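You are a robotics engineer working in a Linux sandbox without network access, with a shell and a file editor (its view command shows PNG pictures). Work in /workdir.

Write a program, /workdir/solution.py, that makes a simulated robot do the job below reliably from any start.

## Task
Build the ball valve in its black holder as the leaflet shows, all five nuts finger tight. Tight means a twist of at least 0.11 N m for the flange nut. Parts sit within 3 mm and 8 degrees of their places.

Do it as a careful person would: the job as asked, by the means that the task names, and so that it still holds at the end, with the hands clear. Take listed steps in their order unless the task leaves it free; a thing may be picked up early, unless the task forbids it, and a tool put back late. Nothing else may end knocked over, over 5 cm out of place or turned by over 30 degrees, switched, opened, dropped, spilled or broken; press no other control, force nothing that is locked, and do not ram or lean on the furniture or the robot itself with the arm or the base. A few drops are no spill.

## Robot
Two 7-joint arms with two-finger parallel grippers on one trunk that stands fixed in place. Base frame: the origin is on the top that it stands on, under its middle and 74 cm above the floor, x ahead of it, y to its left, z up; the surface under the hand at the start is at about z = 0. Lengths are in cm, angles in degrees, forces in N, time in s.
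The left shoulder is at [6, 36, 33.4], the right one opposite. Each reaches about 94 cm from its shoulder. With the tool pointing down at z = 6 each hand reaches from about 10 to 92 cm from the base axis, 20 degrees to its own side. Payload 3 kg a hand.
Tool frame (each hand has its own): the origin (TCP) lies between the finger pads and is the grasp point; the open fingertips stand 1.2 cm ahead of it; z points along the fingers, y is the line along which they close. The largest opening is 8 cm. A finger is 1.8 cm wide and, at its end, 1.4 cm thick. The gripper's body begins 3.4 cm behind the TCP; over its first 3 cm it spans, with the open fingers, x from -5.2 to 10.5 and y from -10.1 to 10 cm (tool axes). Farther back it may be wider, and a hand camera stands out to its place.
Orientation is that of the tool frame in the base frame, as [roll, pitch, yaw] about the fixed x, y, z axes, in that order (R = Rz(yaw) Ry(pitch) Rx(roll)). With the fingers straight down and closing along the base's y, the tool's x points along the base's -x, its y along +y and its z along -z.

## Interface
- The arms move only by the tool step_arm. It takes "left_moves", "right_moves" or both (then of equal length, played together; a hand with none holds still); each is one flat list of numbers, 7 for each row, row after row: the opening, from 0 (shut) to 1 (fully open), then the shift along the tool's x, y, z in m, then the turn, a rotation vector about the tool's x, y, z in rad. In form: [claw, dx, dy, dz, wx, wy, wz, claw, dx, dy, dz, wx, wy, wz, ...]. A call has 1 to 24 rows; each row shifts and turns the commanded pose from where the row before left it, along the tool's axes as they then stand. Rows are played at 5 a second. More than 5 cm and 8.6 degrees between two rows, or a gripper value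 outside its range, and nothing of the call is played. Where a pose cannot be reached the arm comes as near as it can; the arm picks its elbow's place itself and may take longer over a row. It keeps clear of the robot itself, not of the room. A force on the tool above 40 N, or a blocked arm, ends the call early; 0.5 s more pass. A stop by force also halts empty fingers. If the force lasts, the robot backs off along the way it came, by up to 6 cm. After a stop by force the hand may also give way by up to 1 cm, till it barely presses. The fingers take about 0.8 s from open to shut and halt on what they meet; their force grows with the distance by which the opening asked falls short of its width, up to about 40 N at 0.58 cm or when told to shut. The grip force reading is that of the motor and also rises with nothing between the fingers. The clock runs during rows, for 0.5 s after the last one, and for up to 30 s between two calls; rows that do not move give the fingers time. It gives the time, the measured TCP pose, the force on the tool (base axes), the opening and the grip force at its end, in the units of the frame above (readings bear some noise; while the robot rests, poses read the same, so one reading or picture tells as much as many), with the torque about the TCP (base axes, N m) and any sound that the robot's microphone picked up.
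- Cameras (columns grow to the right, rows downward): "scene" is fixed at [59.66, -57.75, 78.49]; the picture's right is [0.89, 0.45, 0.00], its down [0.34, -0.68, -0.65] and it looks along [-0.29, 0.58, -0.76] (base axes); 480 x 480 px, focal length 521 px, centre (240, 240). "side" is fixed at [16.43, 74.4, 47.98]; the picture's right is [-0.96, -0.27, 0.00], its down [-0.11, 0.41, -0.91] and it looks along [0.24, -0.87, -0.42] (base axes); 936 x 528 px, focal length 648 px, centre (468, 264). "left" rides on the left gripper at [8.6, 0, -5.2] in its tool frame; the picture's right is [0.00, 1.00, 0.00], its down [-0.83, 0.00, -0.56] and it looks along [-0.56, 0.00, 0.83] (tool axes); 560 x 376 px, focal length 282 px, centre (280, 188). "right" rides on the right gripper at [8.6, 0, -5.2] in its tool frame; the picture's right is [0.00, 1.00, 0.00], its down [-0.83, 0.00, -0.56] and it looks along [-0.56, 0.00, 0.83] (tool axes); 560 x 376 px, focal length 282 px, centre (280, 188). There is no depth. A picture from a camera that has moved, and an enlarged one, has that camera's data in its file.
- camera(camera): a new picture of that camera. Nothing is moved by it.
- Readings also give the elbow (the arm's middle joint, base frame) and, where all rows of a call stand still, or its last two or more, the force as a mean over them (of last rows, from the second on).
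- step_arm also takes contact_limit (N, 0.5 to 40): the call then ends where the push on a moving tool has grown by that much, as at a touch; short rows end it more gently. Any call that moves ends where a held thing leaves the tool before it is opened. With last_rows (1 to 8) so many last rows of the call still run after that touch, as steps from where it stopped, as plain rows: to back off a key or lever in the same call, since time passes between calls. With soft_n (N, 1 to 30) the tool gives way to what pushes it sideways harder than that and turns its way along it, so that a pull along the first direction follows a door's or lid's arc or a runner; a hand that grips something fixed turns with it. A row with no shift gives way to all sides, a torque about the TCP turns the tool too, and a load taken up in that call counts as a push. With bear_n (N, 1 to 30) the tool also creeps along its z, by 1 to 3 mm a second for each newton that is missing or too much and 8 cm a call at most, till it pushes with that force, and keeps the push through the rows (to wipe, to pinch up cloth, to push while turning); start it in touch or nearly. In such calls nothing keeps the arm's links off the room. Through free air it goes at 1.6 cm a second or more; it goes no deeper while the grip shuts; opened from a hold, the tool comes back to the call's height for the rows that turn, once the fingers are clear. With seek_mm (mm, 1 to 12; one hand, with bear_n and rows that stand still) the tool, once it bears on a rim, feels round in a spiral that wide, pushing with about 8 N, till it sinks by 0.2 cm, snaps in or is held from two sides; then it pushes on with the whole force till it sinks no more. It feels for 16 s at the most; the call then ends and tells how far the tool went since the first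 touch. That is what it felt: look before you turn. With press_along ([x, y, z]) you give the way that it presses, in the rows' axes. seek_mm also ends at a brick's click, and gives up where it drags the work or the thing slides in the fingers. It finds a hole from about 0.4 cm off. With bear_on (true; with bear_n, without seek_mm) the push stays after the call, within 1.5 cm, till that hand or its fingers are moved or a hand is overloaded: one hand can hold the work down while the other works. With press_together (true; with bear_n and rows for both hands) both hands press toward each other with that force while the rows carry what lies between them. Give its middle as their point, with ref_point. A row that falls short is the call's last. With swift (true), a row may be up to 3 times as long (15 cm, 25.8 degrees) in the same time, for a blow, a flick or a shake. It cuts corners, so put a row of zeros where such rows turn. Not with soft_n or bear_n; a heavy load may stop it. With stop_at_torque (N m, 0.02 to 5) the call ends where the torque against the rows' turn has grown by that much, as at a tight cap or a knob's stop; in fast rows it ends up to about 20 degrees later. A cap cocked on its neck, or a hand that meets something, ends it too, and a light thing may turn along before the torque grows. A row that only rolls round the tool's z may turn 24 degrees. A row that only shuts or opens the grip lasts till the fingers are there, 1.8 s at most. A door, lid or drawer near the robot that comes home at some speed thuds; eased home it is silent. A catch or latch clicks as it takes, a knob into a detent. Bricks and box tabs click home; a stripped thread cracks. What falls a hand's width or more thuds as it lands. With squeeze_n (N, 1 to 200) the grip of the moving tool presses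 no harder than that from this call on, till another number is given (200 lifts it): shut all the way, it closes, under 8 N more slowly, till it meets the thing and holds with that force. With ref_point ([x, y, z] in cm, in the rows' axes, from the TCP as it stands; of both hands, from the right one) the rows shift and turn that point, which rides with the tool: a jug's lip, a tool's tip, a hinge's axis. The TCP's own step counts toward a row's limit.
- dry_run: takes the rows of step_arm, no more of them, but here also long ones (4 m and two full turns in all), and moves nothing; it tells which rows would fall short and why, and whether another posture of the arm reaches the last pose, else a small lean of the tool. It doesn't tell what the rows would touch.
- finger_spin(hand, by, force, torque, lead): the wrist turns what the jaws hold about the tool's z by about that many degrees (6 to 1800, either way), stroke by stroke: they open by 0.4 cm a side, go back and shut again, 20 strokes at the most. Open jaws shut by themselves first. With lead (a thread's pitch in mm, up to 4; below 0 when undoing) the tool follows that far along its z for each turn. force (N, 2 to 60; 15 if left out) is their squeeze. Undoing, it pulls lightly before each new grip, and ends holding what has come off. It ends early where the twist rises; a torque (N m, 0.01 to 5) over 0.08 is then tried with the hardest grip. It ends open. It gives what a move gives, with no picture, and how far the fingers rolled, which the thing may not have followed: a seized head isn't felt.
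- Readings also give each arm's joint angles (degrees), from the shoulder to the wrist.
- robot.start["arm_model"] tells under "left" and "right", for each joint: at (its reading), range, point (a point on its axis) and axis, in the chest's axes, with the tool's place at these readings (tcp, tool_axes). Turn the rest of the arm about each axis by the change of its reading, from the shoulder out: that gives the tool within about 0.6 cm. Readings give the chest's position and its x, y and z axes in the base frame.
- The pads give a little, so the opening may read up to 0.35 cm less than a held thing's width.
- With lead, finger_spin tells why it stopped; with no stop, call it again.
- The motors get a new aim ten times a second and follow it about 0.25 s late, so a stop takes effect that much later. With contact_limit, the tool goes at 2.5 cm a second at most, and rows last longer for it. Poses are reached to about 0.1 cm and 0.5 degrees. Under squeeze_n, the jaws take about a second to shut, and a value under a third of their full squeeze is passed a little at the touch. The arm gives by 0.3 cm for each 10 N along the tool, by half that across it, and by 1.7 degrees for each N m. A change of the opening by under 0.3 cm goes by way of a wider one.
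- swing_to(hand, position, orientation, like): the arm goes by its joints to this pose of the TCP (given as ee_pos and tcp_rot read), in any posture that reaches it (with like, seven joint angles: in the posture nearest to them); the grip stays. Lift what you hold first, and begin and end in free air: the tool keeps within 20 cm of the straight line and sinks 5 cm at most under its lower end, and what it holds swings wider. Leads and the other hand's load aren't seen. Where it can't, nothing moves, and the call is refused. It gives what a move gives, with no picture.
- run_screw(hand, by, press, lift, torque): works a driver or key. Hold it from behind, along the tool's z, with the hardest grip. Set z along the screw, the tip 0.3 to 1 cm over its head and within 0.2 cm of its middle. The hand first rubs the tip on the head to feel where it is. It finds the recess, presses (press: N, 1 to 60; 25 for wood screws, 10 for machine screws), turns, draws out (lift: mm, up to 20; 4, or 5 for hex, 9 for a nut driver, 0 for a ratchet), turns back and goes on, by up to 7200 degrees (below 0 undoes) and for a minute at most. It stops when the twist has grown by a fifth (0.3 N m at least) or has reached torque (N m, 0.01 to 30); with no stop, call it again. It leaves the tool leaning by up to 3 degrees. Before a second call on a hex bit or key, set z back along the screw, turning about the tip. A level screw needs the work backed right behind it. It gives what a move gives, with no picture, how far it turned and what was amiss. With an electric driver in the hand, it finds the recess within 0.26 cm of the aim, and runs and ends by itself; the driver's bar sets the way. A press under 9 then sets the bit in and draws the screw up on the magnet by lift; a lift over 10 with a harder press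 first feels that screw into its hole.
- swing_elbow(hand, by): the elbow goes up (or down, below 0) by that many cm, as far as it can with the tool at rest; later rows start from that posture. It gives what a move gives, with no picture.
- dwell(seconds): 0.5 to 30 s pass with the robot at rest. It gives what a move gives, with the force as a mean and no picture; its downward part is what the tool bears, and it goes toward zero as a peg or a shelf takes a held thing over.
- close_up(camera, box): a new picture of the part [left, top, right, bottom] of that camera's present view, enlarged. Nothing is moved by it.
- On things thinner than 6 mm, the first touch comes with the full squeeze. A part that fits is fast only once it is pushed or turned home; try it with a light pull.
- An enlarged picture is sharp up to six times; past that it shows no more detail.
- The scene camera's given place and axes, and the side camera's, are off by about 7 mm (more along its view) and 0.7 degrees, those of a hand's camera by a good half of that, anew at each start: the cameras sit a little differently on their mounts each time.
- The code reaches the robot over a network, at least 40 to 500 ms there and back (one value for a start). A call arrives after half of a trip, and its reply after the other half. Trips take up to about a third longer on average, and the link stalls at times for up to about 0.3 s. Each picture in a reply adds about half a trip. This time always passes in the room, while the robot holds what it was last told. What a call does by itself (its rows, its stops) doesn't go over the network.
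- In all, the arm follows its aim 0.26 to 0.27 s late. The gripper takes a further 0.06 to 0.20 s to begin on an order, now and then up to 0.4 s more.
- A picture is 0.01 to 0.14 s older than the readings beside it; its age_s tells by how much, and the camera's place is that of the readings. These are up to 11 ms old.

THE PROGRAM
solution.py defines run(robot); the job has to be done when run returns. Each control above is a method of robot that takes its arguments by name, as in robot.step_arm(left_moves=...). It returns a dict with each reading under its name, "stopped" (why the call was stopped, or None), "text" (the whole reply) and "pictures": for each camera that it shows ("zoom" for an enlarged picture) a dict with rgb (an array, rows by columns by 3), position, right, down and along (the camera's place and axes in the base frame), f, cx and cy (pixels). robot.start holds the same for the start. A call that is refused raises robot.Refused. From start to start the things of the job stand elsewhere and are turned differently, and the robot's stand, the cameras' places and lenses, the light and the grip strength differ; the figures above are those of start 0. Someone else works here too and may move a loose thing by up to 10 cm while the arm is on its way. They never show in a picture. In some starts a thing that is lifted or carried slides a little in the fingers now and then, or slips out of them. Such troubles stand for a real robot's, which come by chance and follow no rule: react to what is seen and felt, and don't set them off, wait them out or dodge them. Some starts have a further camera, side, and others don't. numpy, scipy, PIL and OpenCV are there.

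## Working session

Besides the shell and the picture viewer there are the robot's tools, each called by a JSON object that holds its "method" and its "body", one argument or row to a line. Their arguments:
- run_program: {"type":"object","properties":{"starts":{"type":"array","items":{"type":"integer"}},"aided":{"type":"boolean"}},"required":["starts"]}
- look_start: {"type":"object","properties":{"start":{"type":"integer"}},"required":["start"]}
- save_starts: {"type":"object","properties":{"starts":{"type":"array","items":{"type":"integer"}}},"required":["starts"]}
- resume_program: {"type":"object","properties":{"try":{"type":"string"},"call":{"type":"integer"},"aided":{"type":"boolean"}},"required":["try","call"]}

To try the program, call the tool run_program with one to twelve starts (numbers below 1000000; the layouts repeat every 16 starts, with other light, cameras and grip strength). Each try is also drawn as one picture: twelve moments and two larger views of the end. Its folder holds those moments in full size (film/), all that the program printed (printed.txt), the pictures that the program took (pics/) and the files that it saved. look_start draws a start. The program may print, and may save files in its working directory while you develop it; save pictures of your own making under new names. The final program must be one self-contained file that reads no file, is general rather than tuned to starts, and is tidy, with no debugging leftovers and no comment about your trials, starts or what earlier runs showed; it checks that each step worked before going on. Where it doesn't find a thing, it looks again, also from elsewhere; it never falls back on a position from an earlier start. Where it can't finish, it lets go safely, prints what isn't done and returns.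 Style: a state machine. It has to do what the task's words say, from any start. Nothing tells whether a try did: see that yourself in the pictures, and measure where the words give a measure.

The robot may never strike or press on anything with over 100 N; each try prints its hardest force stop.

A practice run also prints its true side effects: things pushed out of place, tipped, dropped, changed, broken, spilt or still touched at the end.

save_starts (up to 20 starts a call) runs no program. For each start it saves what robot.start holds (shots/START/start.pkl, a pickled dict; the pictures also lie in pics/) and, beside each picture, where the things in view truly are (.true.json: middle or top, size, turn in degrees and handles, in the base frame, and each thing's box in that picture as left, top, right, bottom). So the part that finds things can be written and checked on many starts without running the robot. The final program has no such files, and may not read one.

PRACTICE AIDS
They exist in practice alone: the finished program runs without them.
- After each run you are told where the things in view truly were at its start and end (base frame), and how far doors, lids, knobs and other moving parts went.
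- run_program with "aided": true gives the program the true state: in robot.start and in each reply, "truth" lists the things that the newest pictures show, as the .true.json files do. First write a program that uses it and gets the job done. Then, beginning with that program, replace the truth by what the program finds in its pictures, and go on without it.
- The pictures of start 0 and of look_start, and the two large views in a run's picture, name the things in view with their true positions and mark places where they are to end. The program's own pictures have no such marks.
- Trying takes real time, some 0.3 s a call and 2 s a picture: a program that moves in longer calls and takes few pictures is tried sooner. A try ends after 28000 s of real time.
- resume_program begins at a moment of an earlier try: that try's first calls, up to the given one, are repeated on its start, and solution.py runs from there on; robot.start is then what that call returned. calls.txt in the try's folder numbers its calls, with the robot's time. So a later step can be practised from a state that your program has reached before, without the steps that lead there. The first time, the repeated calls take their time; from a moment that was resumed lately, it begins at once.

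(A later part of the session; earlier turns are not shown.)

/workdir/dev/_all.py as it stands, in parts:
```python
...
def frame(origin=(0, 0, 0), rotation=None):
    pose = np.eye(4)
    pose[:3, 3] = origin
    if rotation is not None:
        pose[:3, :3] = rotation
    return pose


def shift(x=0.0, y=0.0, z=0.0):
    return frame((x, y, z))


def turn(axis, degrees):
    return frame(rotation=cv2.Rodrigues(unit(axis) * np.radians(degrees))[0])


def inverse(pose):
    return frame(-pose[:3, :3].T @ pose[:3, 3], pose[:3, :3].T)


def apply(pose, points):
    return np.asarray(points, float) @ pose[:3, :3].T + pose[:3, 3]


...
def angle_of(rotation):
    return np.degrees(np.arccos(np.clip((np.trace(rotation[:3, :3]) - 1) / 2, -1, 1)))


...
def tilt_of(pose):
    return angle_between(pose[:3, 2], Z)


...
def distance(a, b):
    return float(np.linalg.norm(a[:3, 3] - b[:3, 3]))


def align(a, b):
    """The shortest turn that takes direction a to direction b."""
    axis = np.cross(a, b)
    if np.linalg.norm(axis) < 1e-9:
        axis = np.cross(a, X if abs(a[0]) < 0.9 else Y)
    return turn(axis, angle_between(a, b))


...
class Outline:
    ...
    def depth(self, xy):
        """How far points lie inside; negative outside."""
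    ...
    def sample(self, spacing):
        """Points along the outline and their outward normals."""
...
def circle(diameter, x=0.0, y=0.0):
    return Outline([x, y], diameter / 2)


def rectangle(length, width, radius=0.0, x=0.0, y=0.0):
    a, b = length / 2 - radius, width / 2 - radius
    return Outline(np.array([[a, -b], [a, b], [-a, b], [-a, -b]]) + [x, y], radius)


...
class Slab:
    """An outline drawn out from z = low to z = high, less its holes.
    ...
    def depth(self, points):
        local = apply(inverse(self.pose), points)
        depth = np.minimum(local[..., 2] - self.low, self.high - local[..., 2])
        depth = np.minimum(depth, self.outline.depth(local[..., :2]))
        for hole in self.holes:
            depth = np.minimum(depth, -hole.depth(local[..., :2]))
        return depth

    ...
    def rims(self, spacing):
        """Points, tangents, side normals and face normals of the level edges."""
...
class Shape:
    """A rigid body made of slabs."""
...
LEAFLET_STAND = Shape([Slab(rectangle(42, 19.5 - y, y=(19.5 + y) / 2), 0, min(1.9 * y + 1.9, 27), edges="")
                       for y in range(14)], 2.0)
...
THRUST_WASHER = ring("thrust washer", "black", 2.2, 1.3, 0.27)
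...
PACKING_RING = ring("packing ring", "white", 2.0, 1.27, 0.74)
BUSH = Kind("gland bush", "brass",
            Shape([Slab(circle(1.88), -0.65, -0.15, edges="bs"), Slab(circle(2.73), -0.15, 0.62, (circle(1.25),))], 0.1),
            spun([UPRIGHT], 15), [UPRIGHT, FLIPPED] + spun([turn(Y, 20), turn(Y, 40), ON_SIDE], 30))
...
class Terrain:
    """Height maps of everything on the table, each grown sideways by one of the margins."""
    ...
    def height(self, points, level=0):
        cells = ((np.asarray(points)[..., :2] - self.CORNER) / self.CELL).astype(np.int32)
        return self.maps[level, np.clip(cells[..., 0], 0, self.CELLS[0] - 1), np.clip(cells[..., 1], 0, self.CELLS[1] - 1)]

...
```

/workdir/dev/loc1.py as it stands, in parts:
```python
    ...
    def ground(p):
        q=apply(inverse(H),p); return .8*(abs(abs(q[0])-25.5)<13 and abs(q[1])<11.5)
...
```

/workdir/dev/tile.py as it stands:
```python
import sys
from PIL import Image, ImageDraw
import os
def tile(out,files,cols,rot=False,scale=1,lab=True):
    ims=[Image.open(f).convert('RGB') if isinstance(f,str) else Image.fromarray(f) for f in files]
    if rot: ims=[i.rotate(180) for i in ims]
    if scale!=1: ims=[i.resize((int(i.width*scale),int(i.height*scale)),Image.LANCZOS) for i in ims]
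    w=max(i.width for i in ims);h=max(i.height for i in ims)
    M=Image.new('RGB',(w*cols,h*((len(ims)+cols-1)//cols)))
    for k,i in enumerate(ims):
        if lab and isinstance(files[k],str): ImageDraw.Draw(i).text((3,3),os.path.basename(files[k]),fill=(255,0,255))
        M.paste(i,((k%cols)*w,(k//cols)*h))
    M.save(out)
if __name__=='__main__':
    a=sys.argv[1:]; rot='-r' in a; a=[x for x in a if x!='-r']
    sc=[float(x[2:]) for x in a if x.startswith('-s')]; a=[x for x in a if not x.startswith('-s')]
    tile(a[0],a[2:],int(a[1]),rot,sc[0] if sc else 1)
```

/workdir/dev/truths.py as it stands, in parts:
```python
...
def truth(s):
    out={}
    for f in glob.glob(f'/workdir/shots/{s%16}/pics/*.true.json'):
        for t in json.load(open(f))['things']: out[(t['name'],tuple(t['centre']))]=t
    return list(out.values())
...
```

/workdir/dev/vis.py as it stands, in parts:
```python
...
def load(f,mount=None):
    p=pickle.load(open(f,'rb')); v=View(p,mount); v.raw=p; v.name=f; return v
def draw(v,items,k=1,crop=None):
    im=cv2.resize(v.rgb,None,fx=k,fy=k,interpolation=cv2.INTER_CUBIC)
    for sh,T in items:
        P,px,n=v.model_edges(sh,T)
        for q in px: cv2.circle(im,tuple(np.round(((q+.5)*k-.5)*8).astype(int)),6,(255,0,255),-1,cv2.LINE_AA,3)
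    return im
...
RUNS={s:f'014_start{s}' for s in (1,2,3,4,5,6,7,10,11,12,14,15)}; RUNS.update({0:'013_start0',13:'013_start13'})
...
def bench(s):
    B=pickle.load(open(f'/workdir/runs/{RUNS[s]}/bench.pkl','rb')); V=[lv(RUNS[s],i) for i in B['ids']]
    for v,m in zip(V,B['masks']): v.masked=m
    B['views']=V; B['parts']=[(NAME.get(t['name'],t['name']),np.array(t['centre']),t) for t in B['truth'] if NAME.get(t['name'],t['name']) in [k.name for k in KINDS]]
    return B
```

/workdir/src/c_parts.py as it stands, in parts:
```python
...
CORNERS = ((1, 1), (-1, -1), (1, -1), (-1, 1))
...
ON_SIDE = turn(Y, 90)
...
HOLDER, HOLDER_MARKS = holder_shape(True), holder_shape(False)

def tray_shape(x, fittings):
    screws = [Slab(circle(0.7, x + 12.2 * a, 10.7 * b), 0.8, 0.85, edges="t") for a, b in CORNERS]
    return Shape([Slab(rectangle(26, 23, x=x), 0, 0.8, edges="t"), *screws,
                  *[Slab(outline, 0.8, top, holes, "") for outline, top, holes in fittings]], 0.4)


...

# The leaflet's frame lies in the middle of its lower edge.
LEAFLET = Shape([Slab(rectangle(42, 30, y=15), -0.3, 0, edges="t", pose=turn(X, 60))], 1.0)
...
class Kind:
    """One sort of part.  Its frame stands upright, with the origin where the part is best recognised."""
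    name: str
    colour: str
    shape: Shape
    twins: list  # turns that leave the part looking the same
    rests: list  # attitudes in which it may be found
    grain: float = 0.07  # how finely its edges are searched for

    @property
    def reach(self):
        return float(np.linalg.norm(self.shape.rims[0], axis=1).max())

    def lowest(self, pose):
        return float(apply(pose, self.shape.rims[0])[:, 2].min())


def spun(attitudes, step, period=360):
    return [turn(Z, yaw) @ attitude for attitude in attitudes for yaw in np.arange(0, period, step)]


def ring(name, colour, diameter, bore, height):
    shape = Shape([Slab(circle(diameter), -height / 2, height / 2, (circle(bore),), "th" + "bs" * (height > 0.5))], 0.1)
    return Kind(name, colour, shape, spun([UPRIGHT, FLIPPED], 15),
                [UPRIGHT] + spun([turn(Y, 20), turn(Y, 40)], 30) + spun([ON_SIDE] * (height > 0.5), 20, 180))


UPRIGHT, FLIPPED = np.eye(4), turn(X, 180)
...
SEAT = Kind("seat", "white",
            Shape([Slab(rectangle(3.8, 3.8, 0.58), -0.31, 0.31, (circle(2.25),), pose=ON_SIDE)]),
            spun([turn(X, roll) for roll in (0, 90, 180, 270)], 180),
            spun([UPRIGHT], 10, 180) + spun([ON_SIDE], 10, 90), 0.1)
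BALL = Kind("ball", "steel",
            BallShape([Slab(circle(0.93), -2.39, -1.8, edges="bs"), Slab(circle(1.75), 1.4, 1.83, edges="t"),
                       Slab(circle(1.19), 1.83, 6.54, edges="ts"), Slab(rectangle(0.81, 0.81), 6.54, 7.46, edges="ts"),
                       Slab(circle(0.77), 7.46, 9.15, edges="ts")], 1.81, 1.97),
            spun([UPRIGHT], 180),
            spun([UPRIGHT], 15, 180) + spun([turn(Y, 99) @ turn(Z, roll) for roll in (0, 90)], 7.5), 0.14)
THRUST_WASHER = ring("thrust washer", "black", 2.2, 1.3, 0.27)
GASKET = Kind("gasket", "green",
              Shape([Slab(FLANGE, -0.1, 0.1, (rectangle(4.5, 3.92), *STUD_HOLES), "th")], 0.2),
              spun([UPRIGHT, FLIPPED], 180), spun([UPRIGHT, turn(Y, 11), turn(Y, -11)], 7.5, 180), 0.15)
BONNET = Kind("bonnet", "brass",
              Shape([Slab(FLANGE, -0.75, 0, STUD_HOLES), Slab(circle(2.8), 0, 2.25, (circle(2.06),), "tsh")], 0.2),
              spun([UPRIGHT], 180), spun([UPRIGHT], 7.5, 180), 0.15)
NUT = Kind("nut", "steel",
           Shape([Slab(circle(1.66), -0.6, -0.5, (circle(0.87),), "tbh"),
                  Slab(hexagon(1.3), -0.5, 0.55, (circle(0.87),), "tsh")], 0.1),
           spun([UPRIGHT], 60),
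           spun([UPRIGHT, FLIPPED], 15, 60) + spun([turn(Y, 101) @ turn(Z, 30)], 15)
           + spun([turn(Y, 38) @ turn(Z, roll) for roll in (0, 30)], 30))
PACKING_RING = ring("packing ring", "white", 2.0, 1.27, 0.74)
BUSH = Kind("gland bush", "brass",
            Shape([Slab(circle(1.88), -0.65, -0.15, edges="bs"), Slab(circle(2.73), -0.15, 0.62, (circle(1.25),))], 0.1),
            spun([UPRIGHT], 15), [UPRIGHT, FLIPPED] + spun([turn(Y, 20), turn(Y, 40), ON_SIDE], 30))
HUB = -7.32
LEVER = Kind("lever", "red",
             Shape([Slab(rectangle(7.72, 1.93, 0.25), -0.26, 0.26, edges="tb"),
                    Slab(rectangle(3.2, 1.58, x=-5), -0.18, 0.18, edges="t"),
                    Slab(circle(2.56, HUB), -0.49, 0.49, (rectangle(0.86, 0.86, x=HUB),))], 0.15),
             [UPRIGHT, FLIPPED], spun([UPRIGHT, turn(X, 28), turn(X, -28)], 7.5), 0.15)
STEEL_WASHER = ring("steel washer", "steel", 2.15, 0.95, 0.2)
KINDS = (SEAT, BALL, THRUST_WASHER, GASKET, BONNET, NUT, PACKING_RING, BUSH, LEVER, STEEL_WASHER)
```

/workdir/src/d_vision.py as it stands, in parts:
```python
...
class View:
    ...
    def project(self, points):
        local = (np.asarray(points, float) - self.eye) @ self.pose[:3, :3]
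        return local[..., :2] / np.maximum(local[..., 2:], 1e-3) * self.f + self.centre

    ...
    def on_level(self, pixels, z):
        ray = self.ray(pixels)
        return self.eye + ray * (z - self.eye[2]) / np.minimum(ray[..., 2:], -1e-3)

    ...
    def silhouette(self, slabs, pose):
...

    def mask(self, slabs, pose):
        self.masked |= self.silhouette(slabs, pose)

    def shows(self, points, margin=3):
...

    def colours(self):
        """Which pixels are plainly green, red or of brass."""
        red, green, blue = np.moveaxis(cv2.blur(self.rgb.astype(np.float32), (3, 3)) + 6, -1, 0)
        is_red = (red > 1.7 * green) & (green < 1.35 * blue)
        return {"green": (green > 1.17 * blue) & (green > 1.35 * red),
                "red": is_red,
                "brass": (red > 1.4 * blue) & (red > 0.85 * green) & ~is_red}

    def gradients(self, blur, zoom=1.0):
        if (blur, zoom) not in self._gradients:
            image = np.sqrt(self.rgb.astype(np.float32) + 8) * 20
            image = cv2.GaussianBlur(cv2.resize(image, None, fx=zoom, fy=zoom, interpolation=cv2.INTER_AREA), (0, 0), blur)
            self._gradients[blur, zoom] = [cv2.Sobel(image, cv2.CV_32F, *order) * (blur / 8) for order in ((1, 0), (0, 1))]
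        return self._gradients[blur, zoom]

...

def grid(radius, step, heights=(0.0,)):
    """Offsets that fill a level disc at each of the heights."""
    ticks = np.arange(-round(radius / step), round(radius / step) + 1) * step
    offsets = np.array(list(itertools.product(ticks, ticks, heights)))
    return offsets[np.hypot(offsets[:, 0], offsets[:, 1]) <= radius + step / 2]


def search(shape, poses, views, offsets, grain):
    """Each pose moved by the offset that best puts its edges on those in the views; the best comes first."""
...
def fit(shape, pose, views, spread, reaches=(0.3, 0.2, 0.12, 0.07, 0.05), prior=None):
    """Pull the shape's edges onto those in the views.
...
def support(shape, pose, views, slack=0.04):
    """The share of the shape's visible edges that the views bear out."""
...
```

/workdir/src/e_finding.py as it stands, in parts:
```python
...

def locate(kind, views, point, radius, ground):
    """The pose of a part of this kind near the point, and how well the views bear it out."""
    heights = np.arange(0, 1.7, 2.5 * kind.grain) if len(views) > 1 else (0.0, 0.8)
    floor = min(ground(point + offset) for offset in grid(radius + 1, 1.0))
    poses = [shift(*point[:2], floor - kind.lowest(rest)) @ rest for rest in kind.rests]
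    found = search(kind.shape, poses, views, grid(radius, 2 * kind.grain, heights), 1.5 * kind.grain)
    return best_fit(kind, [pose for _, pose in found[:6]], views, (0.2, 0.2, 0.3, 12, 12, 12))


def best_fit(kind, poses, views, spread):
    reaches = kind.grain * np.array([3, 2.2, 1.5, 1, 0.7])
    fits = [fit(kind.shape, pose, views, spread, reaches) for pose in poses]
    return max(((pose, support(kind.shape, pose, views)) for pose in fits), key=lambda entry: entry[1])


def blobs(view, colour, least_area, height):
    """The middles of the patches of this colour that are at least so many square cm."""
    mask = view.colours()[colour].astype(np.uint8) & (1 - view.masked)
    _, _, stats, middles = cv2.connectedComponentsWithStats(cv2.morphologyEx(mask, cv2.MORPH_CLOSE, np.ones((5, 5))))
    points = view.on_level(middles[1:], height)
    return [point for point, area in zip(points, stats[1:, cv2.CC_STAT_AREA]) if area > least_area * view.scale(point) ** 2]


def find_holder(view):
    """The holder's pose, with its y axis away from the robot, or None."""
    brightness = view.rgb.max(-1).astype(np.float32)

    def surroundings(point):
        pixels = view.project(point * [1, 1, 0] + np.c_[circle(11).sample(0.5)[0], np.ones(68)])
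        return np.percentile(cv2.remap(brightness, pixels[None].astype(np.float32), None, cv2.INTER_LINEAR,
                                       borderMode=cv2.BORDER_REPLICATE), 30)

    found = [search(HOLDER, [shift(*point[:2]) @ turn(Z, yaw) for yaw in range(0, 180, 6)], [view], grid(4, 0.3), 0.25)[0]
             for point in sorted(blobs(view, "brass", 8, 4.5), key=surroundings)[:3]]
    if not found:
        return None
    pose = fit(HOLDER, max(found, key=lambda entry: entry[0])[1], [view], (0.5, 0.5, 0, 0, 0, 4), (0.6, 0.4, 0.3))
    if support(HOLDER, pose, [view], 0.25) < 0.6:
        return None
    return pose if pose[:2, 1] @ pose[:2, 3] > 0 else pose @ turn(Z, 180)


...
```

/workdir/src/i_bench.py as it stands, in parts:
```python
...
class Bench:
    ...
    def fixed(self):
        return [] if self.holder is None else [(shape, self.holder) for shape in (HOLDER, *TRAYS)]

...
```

```bash
cd /workdir; python3 - <<'E'
p='src/e_finding.py'; s=open(p).read()
a=s.index('def locate('); b=s.index('def find_holder')
s=s[:a]+'''def locate(kind, views, point, radius, ground):
    """The pose of a part of this kind near the point, and the merit of that find."""
    heights = np.arange(0, 1.7, 2.5 * kind.grain) if len(views) > 1 else (0.0, 0.8)
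    floor = ground.height(point + grid(radius + 1, 1.0)).min()
    poses = [shift(*point[:2], floor - kind.lowest(rest)) @ rest for rest in kind.rests]
    found = search(kind.shape, poses, views, grid(radius, 2 * kind.grain, heights), 1.5 * kind.grain)
    spread = (0.2, 0.2, 0.3, 12, 12, 12) if len(views) > 1 else (0.2, 0.2, 0.1, 4, 4, 12)
    return best_fit(kind, [pose for _, pose in found[:4]], views, spread)


def best_fit(kind, poses, views, spread):
    reaches = kind.grain * np.array([3, 2.2, 1.5, 1, 0.7])
    fits = [fit(kind.shape, pose, views, spread, reaches) for pose in poses]
    return max(((pose, merit(kind, pose, views)) for pose in fits), key=lambda entry: entry[1])


def merit(kind, pose, views):
    """About 1 where the views show such a part in that pose, and well under 0.7 where they do not."""
    shown = max(view.shows(apply(pose, kind.shape.rims[0, ::3])).mean() for view in views)
    worth = support(kind.shape, pose, views) / kind.clarity * min(1.0, shown / 0.35)
    return worth if has_colour(kind, pose, views) else 0.6 * worth


def has_colour(kind, pose, views):
    """Whether the part's faces have its colour.  Brass may flare up white, and steel mirrors anything."""
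    points, _, sides, faces = kind.shape.rims
    shades, shares = [], []
    for view in views:
        eye = apply(inverse(pose), view.eye)
        facing = ((eye - points) * faces).sum(1) > 0
        inner = apply(pose, (points - 0.18 * sides)[facing])
        outer = pose[:3, 3] + np.pad(circle(2 * kind.reach + 1).sample(0.5)[0], ((0, 0), (0, 1)))
        inner, outer = (view.rgb_at(spots[view.shows(spots)]) for spots in (inner, outer))
        if len(inner) > 5:
            shades.append(np.median(inner.sum(1)) / np.median(outer.sum(1)) if len(outer) > 5 else 1.0)
            shares.append({name: pixels.mean() for name, pixels in colours(inner).items()})
    if not shades:
        return False
    strongest = {name: max(share[name] for share in shares) for name in shares[0]}
    if kind.colour in strongest:
        return strongest[kind.colour] > 0.3 or (kind.colour == "brass" and min(shades) > 1.25)
    if max(strongest.values()) > 0.5:
        return False
    return (max(shades) < 0.75) == (kind.colour == "black") or kind in (NUT, BALL)


def settled(kind, pose, views, ground):
    """The pose made exact if the part plainly stands flat on a level surface."""
    under = ground.height(apply(pose, kind.shape.rims[0]))
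    for rest in (UPRIGHT, FLIPPED):
        tilt = align((pose @ rest)[:3, 2], Z)
        level = frame(pose[:3, 3], (tilt @ pose)[:3, :3])
        level[2, 3] += under.max() - kind.lowest(level)
        if np.ptp(under) < 0.1 and angle_of(tilt) < 20 / np.sqrt(kind.reach) and distance(level, pose) < 0.3:
            level, worth = best_fit(kind, [level], views, (0.2, 0.2, 0.02, 0, 0, 10))
            if worth > merit(kind, pose, views) - 0.12:
                return level
    return pose


def blobs(view, colour, least_area, height):
    """The middles of the patches of this colour that are at least so many square cm, the largest first."""
    mask = colours(cv2.blur(view.rgb, (3, 3)))[colour].astype(np.uint8) & (1 - view.masked)
    _, _, stats, middles = cv2.connectedComponentsWithStats(cv2.morphologyEx(mask, cv2.MORPH_CLOSE, np.ones((5, 5))))
    points = view.on_level(middles[1:], height)
    areas = stats[1:, cv2.CC_STAT_AREA] / np.array([view.scale(point) ** 2 for point in points])
    return [points[k] for k in np.argsort(-areas) if areas[k] > least_area]


def knots(view):
    """Points of the table round which edges run every way, each with its strength."""
    scale = view.scale(view.on_level(view.centre, 1.0))
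    zoom = min(1.0, round(10 / scale, 1))
    gx, gy = view.gradients(0.9, zoom)
    damping = 1 / (np.sqrt((gx * gx + gy * gy).sum(-1)) + 3)
    xx, xy, yy = (cv2.GaussianBlur((a * b).sum(-1) * damping, (0, 0), 0.7 * scale * zoom)
                  for a, b in ((gx, gx), (gx, gy), (gy, gy)))
    strength = (xx + yy) / 2 - np.hypot((xx - yy) / 2, xy)
    peaks = (strength == ndimage.maximum_filter(strength, int(1.1 * scale * zoom) | 1)) & (strength > 1.2)
    points = view.on_level((np.argwhere(peaks)[:, ::-1] + 0.5) / zoom - 0.5, 1.2)
    shown = view.shows(points, 8)
    return list(zip(strength[peaks][shown], points[shown]))


@dataclass(eq=False)
class Spot:
    """Something that lies about: for each kind that it might be, its pose and the merit of that guess."""
    point: np.ndarray
    guesses: dict
    examined: bool = False

    LUMP = Shape([Slab(circle(1.5), -0.6, 0.4)])

    @property
    def kind(self):
        best = max(self.guesses, key=self.merit)
        return best if self.merit(best) > 0.7 else None

    @property
    def pose(self):
        return frame(self.point) if self.kind is None else self.guesses[self.kind][0]

    @property
    def body(self):
        return self.LUMP if self.kind is None else self.kind.shape, self.pose

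    def merit(self, kind):
        return self.guesses[kind][1] if kind in self.guesses else 0.0

    def promise(self, kind):
        return 1.6 * self.merit(kind) - 0.6 * max(map(self.merit, self.guesses))

    def covers(self, point, margin):
        shape, pose = self.body
        return shape.depth(apply(inverse(pose), point * [1, 1, 0] + np.outer(np.arange(0, 12, 0.3), Z))).max() > -margin


def guess(kinds, views, point, radius, ground):
    return Spot(point, {kind: locate(kind, views, point, radius * (1 + (kind is SEAT)), ground) for kind in kinds})


def find_spots(views, known, wanted, ground):
    """The spots in these views that are not known yet, as guesses among the wanted kinds."""
    def showing(point):
        shown = [view for view in views if view.shows(point[None], 8)[0]]
        return sorted(shown, key=lambda view: np.linalg.norm(view.project(point) - view.centre))[:2]

    def explain(spot):
        for view in views:
            view.mask(spot.kind.shape.solids, spot.pose)

    found = []
    for kind in [kind for kind in (GASKET, LEVER, BONNET) if kind in wanted]:
        if kind is BONNET:
            points = [point for _, point in sorted((knot for view in views for knot in knots(view)), key=lambda knot: -knot[0])]
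        else:
            points = [point for view in views for point in blobs(view, kind.colour, 5, 1.3)[:1]]
        spots = [guess([kind], showing(point), point, 1.5, ground) for point in points[:25] if showing(point)]
        best = max(spots, key=lambda spot: spot.merit(kind), default=None)
        if best and best.kind:
            found.append(best)
            explain(best)
    small = [kind for kind in wanted if kind not in (GASKET, LEVER, BONNET)]
    for strength, point in sorted((knot for view in views for knot in knots(view)), key=lambda knot: -knot[0]):
        kinds = small if strength > 3 else [kind for kind in small if kind is STEEL_WASHER]
        if kinds and not any(spot.covers(point, 0.5) for spot in known + found):
            found.append(guess(kinds, showing(point), point, 1.2, ground))
    return found


'''+s[b:]
open(p,'w').write(s)
p='src/d_vision.py'; s=open(p).read()
a=s.index('    def colours(self)'); b=s.index('    def gradients(')
s=s[:a]+'''    def rgb_at(self, points):
        return self.rgb[tuple(np.round(self.project(points)).astype(int).T[::-1])].astype(np.float32)

'''+s[b:]
s=s.replace('''def grid(radius''','''def colours(rgb):
    """Which pixels are plainly green, red or of brass."""
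    red, green, blue = np.moveaxis(rgb.astype(np.float32) + 6, -1, 0)
    is_red = (red > 1.7 * green) & (green < 1.35 * blue)
    return {"green": (green > 1.17 * blue) & (green > 1.35 * red),
            "red": is_red,
            "brass": (red > 1.4 * blue) & (red > 0.85 * green) & ~is_red}


def grid(radius''')
open(p,'w').write(s)
p='src/c_parts.py'; s=open(p).read()
s=s.replace('''    grain: float = 0.07  # how finely its edges are searched for
''','''    clarity: float  # the share of its edges that a picture usually bears out
    grain: float = 0.07  # how finely its edges are searched for
''')
s=s.replace("def ring(name, colour, diameter, bore, height):","def ring(name, colour, diameter, bore, height, clarity):")
s=s.replace("spun([ON_SIDE] * (height > 0.5), 20, 180))","spun([ON_SIDE] * (height > 0.5), 20, 180), clarity)")
s=s.replace("spun([ON_SIDE], 10, 90), 0.1)","spun([ON_SIDE], 10, 90), 0.68, 0.1)")
s=s.replace("for roll in (0, 90)], 7.5), 0.14)","for roll in (0, 90)], 7.5), 0.55, 0.14)")
s=s.replace("2.2, 1.3, 0.27)","2.2, 1.3, 0.27, 0.78)").replace("2.0, 1.27, 0.74)","2.0, 1.27, 0.74, 0.85)").replace("2.15, 0.95, 0.2)","2.15, 0.95, 0.2, 0.85)")
s=s.replace("turn(Y, -11)], 7.5, 180), 0.15)","turn(Y, -11)], 7.5, 180), 0.8, 0.15)")
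s=s.replace("spun([UPRIGHT], 7.5, 180), 0.15)","spun([UPRIGHT], 7.5, 180), 0.66, 0.15)")
s=s.replace("for roll in (0, 30)], 30))","for roll in (0, 30)], 30), 0.63)")
s=s.replace("turn(Y, 40), ON_SIDE], 30))","turn(Y, 40), ON_SIDE], 30), 0.83)")
s=s.replace("turn(X, -28)], 7.5), 0.15)","turn(X, -28)], 7.5), 0.7, 0.15)")
a=s.index('def tray_shape'); b=s.index("# The leaflet's frame")
s=s[:a]+'''def fittings(*entries):
    return Shape([Slab(outline, 0.8, top) for outline, top in entries], 1.0)


SEAT_RACKS, BALL_CUP = ((-16.5, -6.5), (-23, -6.5)), (-31, -6.5)
TRAYS = Shape([Slab(rectangle(26, 23, x=x), 0, 0.8) for x in (-25.5, 25.5)], 1.0)
RACKS = fittings((rectangle(4.2, 4.6, 0.3, *BALL_CUP), 4.6), *[(rectangle(1.7, 4.9, 0.3, *at), 2.1) for at in SEAT_RACKS])
PEGS = fittings(*[(rectangle(0.6, 4, 0, x, 4), 1.7) for x in (-29.6, -24.4)],
                (circle(1.5, -16.5, 1), 1.6), (circle(1.15, -16.5, 1), 2.15),
                (circle(1.2, -16.5, 7.5), 1.6), (circle(0.7, -16.5, 7.5), 2.05),
                *[(circle(0.7, 15.9 + 4.8 * k, 1.5), 1.25) for k in range(5)],
                *[(circle(1.1, x, -6), 1.2) for x in (29, 34.5)],
                *[(rectangle(0.6, 1.6, 0, x, 7.75), 1.6) for x in (19, 28.5)],
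                *[(circle(0.7, x + 12.2 * a, 10.7 * b), 0.85) for x in (-25.5, 25.5) for a, b in CORNERS])

'''+s[b:]
open(p,'w').write(s)
p='src/i_bench.py'; s=open(p).read()
s=s.replace("(HOLDER, *TRAYS)","(HOLDER, TRAYS, RACKS, PEGS)")
open(p,'w').write(s)
E
cat > dev/det2.py <<'E'
exec(open('/workdir/dev/vis.py').read())
def work(s):
    B=bench(s); V=B['views']; H=B['holder']; ground=Terrain([(TRAYS,H)])
    for v in V:
        v.mask(RACKS.solids+[Slab(rectangle(1.2,4.2,0,*a),2,4.8) for a in SEAT_RACKS],H)
    t0=time.process_time()
    S=find_spots(V,[],[k for k in KINDS],ground)
    pickle.dump([(sp.point,{k.name:g for k,g in sp.guesses.items()}) for sp in S],open(f'/workdir/v/det{s}.pkl','wb'))
    print(s,len(S),round(time.process_time()-t0),end='; ',flush=True)
if __name__=='__main__':
    from multiprocessing import Pool
    cv2.setNumThreads(1)
    Pool(2).map(work,[int(a) for a in sys.argv[1:]] or sorted(RUNS),1)
E
cat > dev/det3.py <<'E'
exec(open('/workdir/dev/vis.py').read())
KN={k.name:k for k in KINDS}
for s in [int(a) for a in sys.argv[1:]] or sorted(RUNS):
    B=bench(s); S=[Spot(p,{KN[n]:g for n,g in G.items()}) for p,G in pickle.load(open(f'/workdir/v/det{s}.pkl','rb'))]; out=[]
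    for K in KINDS[1:]:
        own=[c for n,c,t in B['parts'] if n==K.name]; tol={BALL:4,LEVER:3}.get(K,.8)
        def who(sp):
            p=sp.guesses[K][0][:3,3]
            if any(np.linalg.norm((p-c)[:2])<tol for c in own): return '+'
            d=[np.linalg.norm((p-c)[:2]) for n,c,t in B['parts']]; k=np.argmin(d)
            return B['parts'][k][0][:4] if d[k]<(6 if B['parts'][k][0] in('lever','gasket','bonnet') else 2.5) else '(%d,%d)'%tuple(apply(inverse(B['holder']),p)[:2])
        R=sorted([sp for sp in S if K in sp.guesses],key=lambda sp:-sp.promise(K))[:len(own)+1]
        out.append(K.name[:2].upper()+' '+' '.join('%s%d'%(who(sp),100*sp.promise(K)) for sp in R))
    print(s,' | '.join(out))
E
export OMP_NUM_THREADS=1 OPENBLAS_NUM_THREADS=1; python3 dev/det2.py; echo; python3 dev/det3.py
```

```text
1 41 43; 0 38 43; 3 46 53; 2 44 59; 5 40 37; 4 39 42; 7 39 41; 6 43 44; 10 41 39; 11 42 47; 12 44 55; 13 42 52; 14 39 46; 15 52 64; 
0 BA +112 gask46 | TH +90 pack32 | GA +110 | BO +96 | NU +107 +106 +103 +95 +94 (62,-21)88 | PA +109 gask87 | GL +105 (13,-10)20 | LE +113 | ST +103 (34,-6)76
1 BA +111 bonn46 | TH +89 nut71 | GA +115 | BO +109 | NU +134 +129 +109 +105 bonn84 +84 | PA +94 bonn76 | GL +100 (64,38)34 | LE +123 | ST +88 pack72
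2 BA +122 (23,18)57 | TH +100 pack38 | GA +114 | BO +98 | NU +114 +106 +106 +106 (23,18)103 +98 | PA +110 (24,35)81 | GL +92 (24,35)87 | LE +132 | ST +108 (-16,7)70
3 BA +113 leve65 | TH +87 (62,38)59 | GA +117 | BO +112 | NU +120 +113 +102 +97 (34,-6)76 (56,40)74 | PA +100 (61,-24)77 | GL +95 leve50 | LE +111 | ST +108 (34,-6)74
4 BA +121 nut52 | TH +100 pack37 | GA +119 | BO +88 | NU +111 +104 +98 +95 +92 (-13,10)87 | PA +100 (-12,10)72 | GL +97 (-12,9)19 | LE +128 | ST +107 nut72
5 BA +71 (18,14)55 | TH +97 pack31 | GA +115 | BO +119 | NU +112 +105 (18,14)104 +90 +87 (62,-24)85 | PA (19,14)105 +94 | GL +104 (18,14)41 | LE +126 | ST +96 (34,-5)79
6 BA +98 (6,-24)68 | TH +101 nut48 | GA +117 | BO +103 | NU +112 +108 +106 +93 +93 leve87 | PA +96 (27,34)85 | GL +103 (26,34)20 | LE +113 | ST +103 (34,-6)79
7 BA +77 gask76 | TH +100 pack32 | GA +110 | BO +102 | NU +147 +109 +106 +106 +99 gask85 | PA +102 gask75 | GL +103 (-18,20)80 | LE +113 | ST +105 (34,-6)76
10 BA +75 (-62,39)56 | TH +91 pack33 | GA +113 | BO +99 | NU +119 +118 +107 +105 +103 (28,7)86 | PA +113 (-62,39)72 | GL +108 ball43 | LE +131 | ST +101 (34,-6)73
11 BA +60 +59 | TH +97 pack38 | GA +114 | BO +102 | NU (62,-22)104 +104 +99 +98 (-11,17)94 +93 | PA +92 ball72 | GL +96 (-10,16)73 | LE +126 | ST +91 (-16,7)69
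12 BA +110 (6,-29)89 | TH +96 (62,35)35 | GA +114 | BO +98 | NU +110 +109 +109 (62,-21)108 +104 +102 | PA +103 +103 | GL +94 (-18,19)35 | LE +126 | ST +89 (34,-5)73
13 BA (-14,19)87 +60 | TH +99 pack37 | GA +115 | BO +108 | NU +108 +103 +97 +97 (-37,10)93 (-37,-10)87 | PA +102 (-14,18)81 | GL +100 (-14,19)62 | LE +116 | ST +109 (34,-5)79
14 BA (11,-29)53 +44 | TH +100 pack30 | GA +116 | BO +101 | NU +101 +99 +97 +83 (28,7)81 (-24,35)81 | PA +101 (-24,35)83 | GL +106 (-24,34)87 | LE +123 | ST +93 ball76
15 BA +93 (-36,-19)75 | TH +96 (-35,-18)50 | GA  | BO +98 | NU +113 +105 (31,40)104 +104 +102 +91 | PA +97 gask73 | GL +113 +112 | LE +120 | ST +93 (18,7)85
```

```bash
cd /workdir; python3 - <<'E'
p='src/d_vision.py'; s=open(p).read()
a=s.index('def colours(rgb)'); b=s.index('def grid(')
s=s[:a]+s[b:]
s=s.replace('''    def gradients(self''','''    def colours(self, rgb):
        """Which of these pixels of the picture are plainly green, red or of brass."""
        sample = self.rgb[::8, ::8].astype(np.float32) + 6
        red, green, blue = np.moveaxis(rgb.astype(np.float32) + 6, -1, 0)
        blue = blue * np.clip(np.median(sample[..., 1] / sample[..., 2]), 0.8, 1.15)
        is_red = (red > 1.7 * green) & (green < 1.35 * blue)
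        return {"green": (green > 1.15 * blue) & (green > 1.25 * red),
                "red": is_red,
                "brass": (red > 1.35 * blue) & (red > 0.85 * green) & ~is_red}

    def gradients(self''',1)
s=s.replace('''    def mask(self, slabs, pose):
        self.masked |= self.silhouette(slabs, pose)
''','''    def mask(self, slabs, pose, margin=0):
        """Mask what the slabs cover, and so many pixels round it."""
        self.masked |= cv2.dilate(self.silhouette(slabs, pose), np.ones((2 * margin + 1,) * 2, np.uint8))
''')
open(p,'w').write(s)
p='src/e_finding.py'; s=open(p).read()
s=s.replace("in colours(inner)","in view.colours(inner)").replace("mask = colours(cv2","mask = view.colours(cv2")
s=s.replace("def find_spots(views, known, wanted, ground):","def find_spots(views, area, known, wanted, ground):")
s=s.replace('''are not known yet, as guesses among the wanted kinds."""''','''are not known yet, as guesses among the wanted kinds.

    area holds points that cover the part of the table that counts.
    """''')
s=s.replace('''    def explain(spot):
        for view in views:
            view.mask(spot.kind.shape.solids, spot.pose)

''','''    def strongest_knots():
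        return sorted((knot for view in views for knot in knots(view)
                       if np.linalg.norm(area - knot[1], axis=1).min() < 3), key=lambda knot: -knot[0])

''')
s=s.replace("points = [point for _, point in sorted((knot for view in views for knot in knots(view)), key=lambda knot: -knot[0])]","points = [point for _, point in strongest_knots()]")
s=s.replace("in sorted((knot for view in views for knot in knots(view)), key=lambda knot: -knot[0]):","in strongest_knots():")
s=s.replace('''            explain(best)
''','''            for view in views:
                view.mask(kind.shape.solids, best.pose, 3)
''')
open(p,'w').write(s)
p='dev/det2.py'; s=open(p).read()
s=s.replace("    t0=time","        v.mask(LEAFLET_STAND.solids,B['leaflet'],8)\n    xs,ys=np.meshgrid(np.arange(-45,54,2.5),np.arange(-30,29,2.5)); area=apply(H,np.c_[xs.ravel(),ys.ravel(),xs.ravel()*0])\n    t0=time").replace("(V,[],","(V,area,[],")
open(p,'w').write(s)
E
export OMP_NUM_THREADS=1 OPENBLAS_NUM_THREADS=1; python3 dev/det2.py 3 5 11 13 14 15; echo; python3 dev/det3.py 3 5 11 13 14 15
cat > dev/det4.py <<'E'
exec(open('/workdir/dev/vis.py').read())
KN={k.name:k for k in KINDS}; ims=[]
for s in [int(a) for a in sys.argv[1:]]:
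    B=bench(s); S=[Spot(p,{KN[n]:g for n,g in G.items()}) for p,G in pickle.load(open(f'/workdir/v/det{s}.pkl','rb'))]
    for n,c,t in B['parts']:
        if n=='seat': continue
        K=KN[n]; tol={BALL:4,LEVER:3}.get(K,.8)
        near=[sp for sp in S if K in sp.guesses and np.linalg.norm((sp.guesses[K][0][:3,3]-c)[:2])<tol]
        if not any(sp.kind is K for sp in near):
            vs=[v for v in B['views'] if v.shows(c[None],8)[0]]
            print(s,n,c,apply(inverse(B['holder']),c),t['tilt'],len(vs),[{k.name[:4]:round(g[1],2) for k,g in sp.guesses.items()} for sp in near])
            for v in vs[:2]:
                im=draw(v,[(K.shape,sp.guesses[K][0]) for sp in near[:1]]); ims.append(cv2.resize(cv2.getRectSubPix(im,(160,160),tuple(v.project(c))),(240,240)))
tile('v/a.png',ims,6)
E
python3 dev/det4.py 3 5 11 13 14 15
```

```text
5 32 36; 3 33 49; 11 35 45; 13 35 48; 14 35 43; 15 40 50; 
3 BA +113 bonn61 | TH +87 pack33 | GA +117 | BO +112 | NU +120 +113 +102 +97 (34,-6)76 (18,7)73 | PA +100 (34,-6)62 | GL +95 bonn25 | LE +111 | ST +108 (34,-6)74
5 BA +71 thru42 | TH +97 pack31 | GA +115 | BO +119 | NU +112 +105 +90 +87 +81 (13,-10)74 | PA +94 (12,10)77 | GL +104 (13,11)40 | LE +126 | ST +96 (34,-5)79
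11 BA +60 +59 | TH +97 pack38 | GA +114 | BO +102 | NU +104 +99 +98 +93 +87 (-24,5)83 | PA +92 ball72 | GL +96 (-26,17)46 | LE +126 | ST +91 (-16,7)69
13 BA leve65 +60 | TH +99 pack37 | GA +115 | BO +108 | NU +108 +103 +97 +97 (-37,10)93 (-37,-10)87 | PA +102 gask87 | GL +100 ball55 | LE +116 | ST +109 (34,-5)79
14 BA gask64 (11,-29)53 | TH +100 pack30 | GA +116 | BO +101 | NU +101 +99 +97 gask91 +83 (28,7)81 | PA +101 nut66 | GL +106 (-37,-10)18 | LE +123 | ST +93 ball76
15 BA +93 (-36,-19)75 | TH +96 (-35,-18)50 | GA +119 | BO +98 | NU +113 +105 +104 +102 +91 (37,-10)79 | PA +97 (-38,-10)66 | GL +113 +112 | LE +120 | ST +93 (18,7)85
3 nut [ 17.7 -24.9   0.8] [ 30.93  -13.284   0.8  ] 101 3 [{'seat': 0.71, 'ball': 0.47, 'thru': 0.41, 'nut': 0.67, 'pack': 0.61, 'glan': 0.25, 'stee': 0.58}, {'seat': 0.71, 'ball': 0.48, 'thru': 0.41, 'nut': 0.68, 'pack': 0.62, 'glan': 0.24, 'stee': 0.59}, {'seat': 0.71, 'ball': 0.48, 'thru': 0.39, 'nut': 0.65, 'pack': 0.56, 'glan': 0.23, 'stee': 0.53}]
11 ball [56.6 31.8  1.2] [-25.818  20.622   1.2  ] 99 3 [{'seat': 0.59, 'ball': 0.66, 'thru': 0.41, 'nut': 0.77, 'pack': 0.59, 'glan': 0.58, 'stee': 0.62}, {'seat': 0.62, 'ball': 0.65, 'thru': 0.42, 'nut': 0.66, 'pack': 0.73, 'glan': 0.33, 'stee': 0.48}]
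13 ball [18.5 -9.8  5.8] [ -9.146 -17.513   5.827] 0 2 [{'seat': 0.51, 'ball': 0.62, 'thru': 0.34, 'nut': 0.65, 'pack': 0.58, 'glan': 0.59, 'stee': 0.56}, {'seat': 0.5, 'ball': 0.58, 'thru': 0.33, 'nut': 0.71, 'pack': 0.52, 'glan': 0.59, 'stee': 0.58}, {'seat': 0.52, 'ball': 0.48, 'thru': 0.25, 'nut': 0.51, 'pack': 0.37, 'glan': 0.25, 'stee': 0.46}]
14 ball [35.7 45.8  6.6] [-34.821  -0.246   6.6  ] 0 1 [{'seat': 0.65, 'ball': 0.57, 'thru': 0.37, 'nut': 0.75, 'pack': 0.58, 'glan': 0.37, 'stee': 0.76}, {'seat': 0.62, 'ball': 0.59, 'thru': 0.34, 'nut': 0.8, 'pack': 0.71, 'glan': 0.37, 'stee': 0.66}]
14 nut [48.7 -2.   0.8] [12.989 12.717  0.8  ] 101 1 [{'seat': 1.22, 'ball': 0.52, 'thru': 0.4, 'nut': 0.76, 'pack': 0.83, 'glan': 0.38, 'stee': 0.37}]
15 gland bush [ 40.7 -15.9   0.6] [11.054  1.519  0.6  ] 0 1 [{'seat': 1.15, 'ball': 0.83, 'thru': 0.31, 'nut': 0.32, 'pack': 0.79, 'glan': 1.14, 'stee': 0.35}, {'seat': 1.16, 'ball': 0.86, 'thru': 0.31, 'nut': 0.33, 'pack': 0.59, 'glan': 1.14, 'stee': 0.35}]
```

View /workdir/v/a.png

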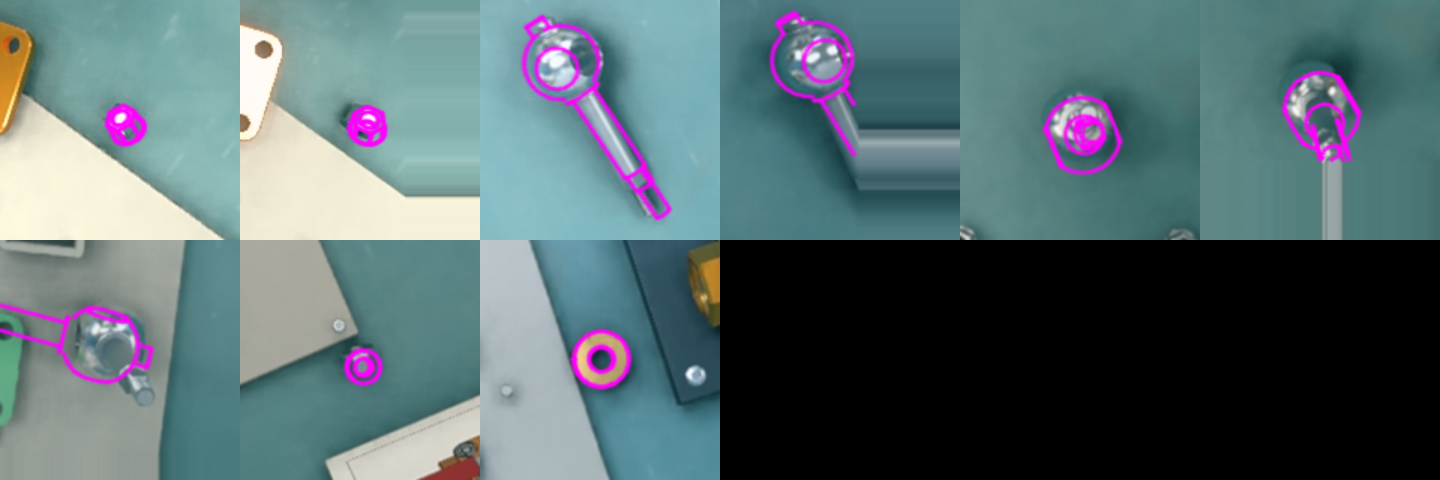

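```bash
cd /workdir; python3 - <<'E'
p='src/e_finding.py'; s=open(p).read()
s=s.replace('''    heights = np.arange(0, 1.7''','''    radius += 0.25 * min(kind.reach - 1, 3)
    heights = np.arange(0, 1.7''')
s=s.replace('''    return best_fit(kind, [pose for _, pose in found[:4]], views, spread)
''','''    tilts = [round(tilt_of(pose)) for _, pose in found]
    leaders = [pose for k, (_, pose) in enumerate(found) if k < 3 or tilts[k] not in tilts[:k]]
    return best_fit(kind, leaders, views, spread)
''')
s=s.replace("radius * (1 + (kind is SEAT))","radius")
open(p,'w').write(s)
E
cat > dev/loc1.py <<'E'
exec(open('/workdir/dev/vis.py').read())
C=pickle.load(open('dev/cal012.pkl','rb'))
K={'seat':SEAT,'ball':BALL,'thrust':THRUST_WASHER,'gasket':GASKET,'bonnet':BONNET,'nut':NUT,'ring':PACKING_RING,'bush':BUSH,'lever':LEVER,'steel':STEEL_WASHER}
def work(s):
    out=[]
    M,H=C[s]; tr=pickle.load(open(f'runs/012_start{s}/truth.pkl','rb')); ground=Terrain([(TRAYS,H)])
    for k,t in enumerate(tr):
        F=sorted(glob.glob(f'runs/012_start{s}/part_*_{k}_?.pkl'))
        if len(F)<2: continue
        V=[load(f) for f in F]
        for v in V: v.pose=v.reported@M[v.raw['hand']]; v.blockers=[(RACKS,H)]
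        kind=K[F[0].split('_')[-3]]; c=np.array(t['centre']); R=turn(Z,t['yaw'])
        p=c.copy()
        if kind is LEVER: p=c+R[:3,0]*2.35
        if kind is BALL and t['tilt']>50: p=c+[-3.4,0,0]
        t0=time.time(); sp=guess(KINDS,V,p+[.3,-.2,0],1.0,ground); dt=time.time()-t0
        T=settled(kind,sp.guesses[kind][0],V,ground)
        cen=apply(T,{LEVER:[-2.35,0,0],BALL:[0,0,3.41],BONNET:[0,0,.78]}.get(kind,[0,0,0]))
        oth=sorted([q for q in KINDS if q is not kind],key=lambda q:-sp.merit(q))[:2]
        out.append('%d %-8s err %s tilt %.0f/%d merit %.2f | %s t %.1f sc %.0f'%(s,kind.name[:8],(cen-c).round(2),tilt_of(T),t['tilt'],sp.merit(kind),' '.join('%s %.2f'%(q.name[:4],sp.merit(q)) for q in oth),dt,V[0].scale(c)))
    return '\n'.join(out)
from multiprocessing import Pool
cv2.setNumThreads(1)
print('\n'.join(Pool(2).map(work,(1,2,6,11),1)))
E
export OMP_NUM_THREADS=1 OPENBLAS_NUM_THREADS=1; python3 dev/loc1.py
```

```text
1 thrust w err [ 0.01 -0.09 -0.15] tilt 6/0 merit 1.12 | nut 0.61 stee 0.49 t 3.7 sc 50
1 gasket   err [ 0.03 -0.07 -0.04] tilt 0/0 merit 1.17 | seat 0.58 bonn 0.52 t 3.4 sc 32
1 packing  err [ 0.02 -0.04 -0.06] tilt 40/40 merit 1.11 | nut 0.75 stee 0.65 t 3.2 sc 48
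1 gland bu err [ 0.08 -0.09  0.05] tilt 0/0 merit 1.10 | ball 0.47 seat 0.43 t 3.2 sc 48
1 lever    err [-0.01 -0.04  0.03] tilt 2/0 merit 1.19 | nut 0.53 ball 0.50 t 3.1 sc 25
1 steel wa err [ 0.05 -0.05 -0.17] tilt 0/0 merit 1.07 | pack 0.53 nut 0.47 t 3.2 sc 50
1 nut      err [-0.02 -0.09  0.03] tilt 0/0 merit 1.33 | stee 0.64 pack 0.58 t 3.2 sc 48
1 nut      err [ 0.08 -0.09  0.  ] tilt 0/0 merit 1.27 | thru 0.71 stee 0.66 t 3.2 sc 48
1 nut      err [ 0.02 -0.08 -0.03] tilt 99/101 merit 1.35 | pack 0.56 stee 0.53 t 3.1 sc 48
2 seat     err [-0.   -0.08 -0.11] tilt 1/0 merit 1.12 | pack 0.68 nut 0.66 t 3.3 sc 49
2 seat     err [-0.05 -0.08  0.03] tilt 0/0 merit 1.18 | nut 0.74 pack 0.67 t 3.2 sc 48
2 ball     err [ 0.1  -0.12  0.08] tilt 0/0 merit 1.30 | nut 0.65 pack 0.49 t 3.0 sc 26
2 thrust w err [-0.03 -0.09  0.02] tilt 4/0 merit 1.18 | nut 0.62 stee 0.54 t 3.2 sc 49
2 gasket   err [ 0.07 -0.03 -0.1 ] tilt 7/7 merit 1.15 | seat 0.59 bonn 0.52 t 3.1 sc 31
2 bonnet   err [ 0.1  -0.12 -0.06] tilt 5/5 merit 1.22 | glan 0.65 gask 0.44 t 3.0 sc 31
2 packing  err [ 0.03 -0.09 -0.04] tilt 0/0 merit 1.11 | stee 0.88 nut 0.84 t 2.9 sc 49
2 gland bu err [ 0.12 -0.01 -0.06] tilt 33/33 merit 1.08 | ball 0.53 seat 0.35 t 3.3 sc 49
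2 lever    err [ 0.07 -0.12 -0.03] tilt 0/0 merit 1.19 | nut 0.42 ball 0.31 t 3.0 sc 25
2 steel wa err [ 0.04 -0.12 -0.04] tilt 2/0 merit 1.06 | pack 0.54 nut 0.46 t 3.0 sc 49
2 nut      err [ 0.07 -0.11 -0.02] tilt 0/0 merit 1.23 | pack 0.58 stee 0.56 t 3.1 sc 49
2 nut      err [ 0.06 -0.11 -0.07] tilt 1/0 merit 1.25 | thru 0.64 pack 0.63 t 3.0 sc 49
6 ball     err [ 0.03 -0.14 -0.  ] tilt 0/0 merit 1.12 | stee 0.66 nut 0.60 t 3.2 sc 26
6 thrust w err [ 0.03 -0.09 -0.08] tilt 5/0 merit 1.12 | nut 0.65 stee 0.53 t 3.4 sc 49
6 gasket   err [ 0.02 -0.13 -0.03] tilt 12/11 merit 1.11 | seat 0.62 nut 0.54 t 3.2 sc 31
6 bonnet   err [ 0.08 -0.08 -0.05] tilt 0/0 merit 1.11 | glan 0.65 gask 0.43 t 3.2 sc 31
6 packing  err [ 0.04 -0.08 -0.07] tilt 1/0 merit 1.13 | stee 0.93 nut 0.73 t 3.3 sc 50
6 gland bu err [ 0.06 -0.08  0.03] tilt 0/0 merit 1.04 | seat 0.61 nut 0.51 t 3.5 sc 50
6 lever    err [ 0.07 -0.07 -0.05] tilt 22/24 merit 1.23 | nut 0.55 stee 0.41 t 3.5 sc 26
6 steel wa err [ 0.09 -0.05 -0.08] tilt 0/0 merit 1.05 | pack 0.59 nut 0.58 t 3.1 sc 48
6 nut      err [ 0.02 -0.1  -0.05] tilt 102/101 merit 1.15 | seat 0.57 pack 0.55 t 3.2 sc 49
6 nut      err [ 0.06 -0.12  0.01] tilt 38/36 merit 1.23 | seat 0.62 stee 0.56 t 3.3 sc 50
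6 nut      err [ 0.03 -0.12  0.02] tilt 0/0 merit 1.27 | stee 0.65 pack 0.63 t 3.4 sc 49
11 ball     err [-0.04 -0.11  0.05] tilt 100/99 merit 1.01 | nut 0.70 stee 0.50 t 3.0 sc 26
11 thrust w err [-0.04 -0.1  -0.13] tilt 5/0 merit 1.12 | nut 0.60 stee 0.53 t 3.1 sc 49
11 gasket   err [-0.08 -0.06 -0.04] tilt 12/11 merit 1.14 | seat 0.62 bonn 0.56 t 3.6 sc 32
11 bonnet   err [-0.02 -0.15 -0.06] tilt 0/0 merit 1.03 | glan 0.62 gask 0.45 t 3.5 sc 32
11 packing  err [-0.   -0.11 -0.02] tilt 0/0 merit 1.06 | stee 0.83 nut 0.74 t 3.1 sc 49
11 gland bu err [-0.06 -0.16  0.06] tilt 0/0 merit 1.05 | seat 0.49 pack 0.37 t 3.2 sc 49
11 lever    err [-0.02 -0.08 -0.01] tilt 8/7 merit 1.08 | ball 0.39 stee 0.32 t 3.1 sc 25
11 steel wa err [-0.01 -0.15 -0.18] tilt 0/0 merit 1.06 | pack 0.58 nut 0.46 t 3.2 sc 49
11 nut      err [-0.08 -0.17  0.01] tilt 0/0 merit 1.24 | stee 0.60 pack 0.56 t 3.2 sc 49
11 nut      err [ 0.02 -0.13 -0.05] tilt 180/0 merit 0.83 | stee 0.60 pack 0.55 t 3.6 sc 49
```

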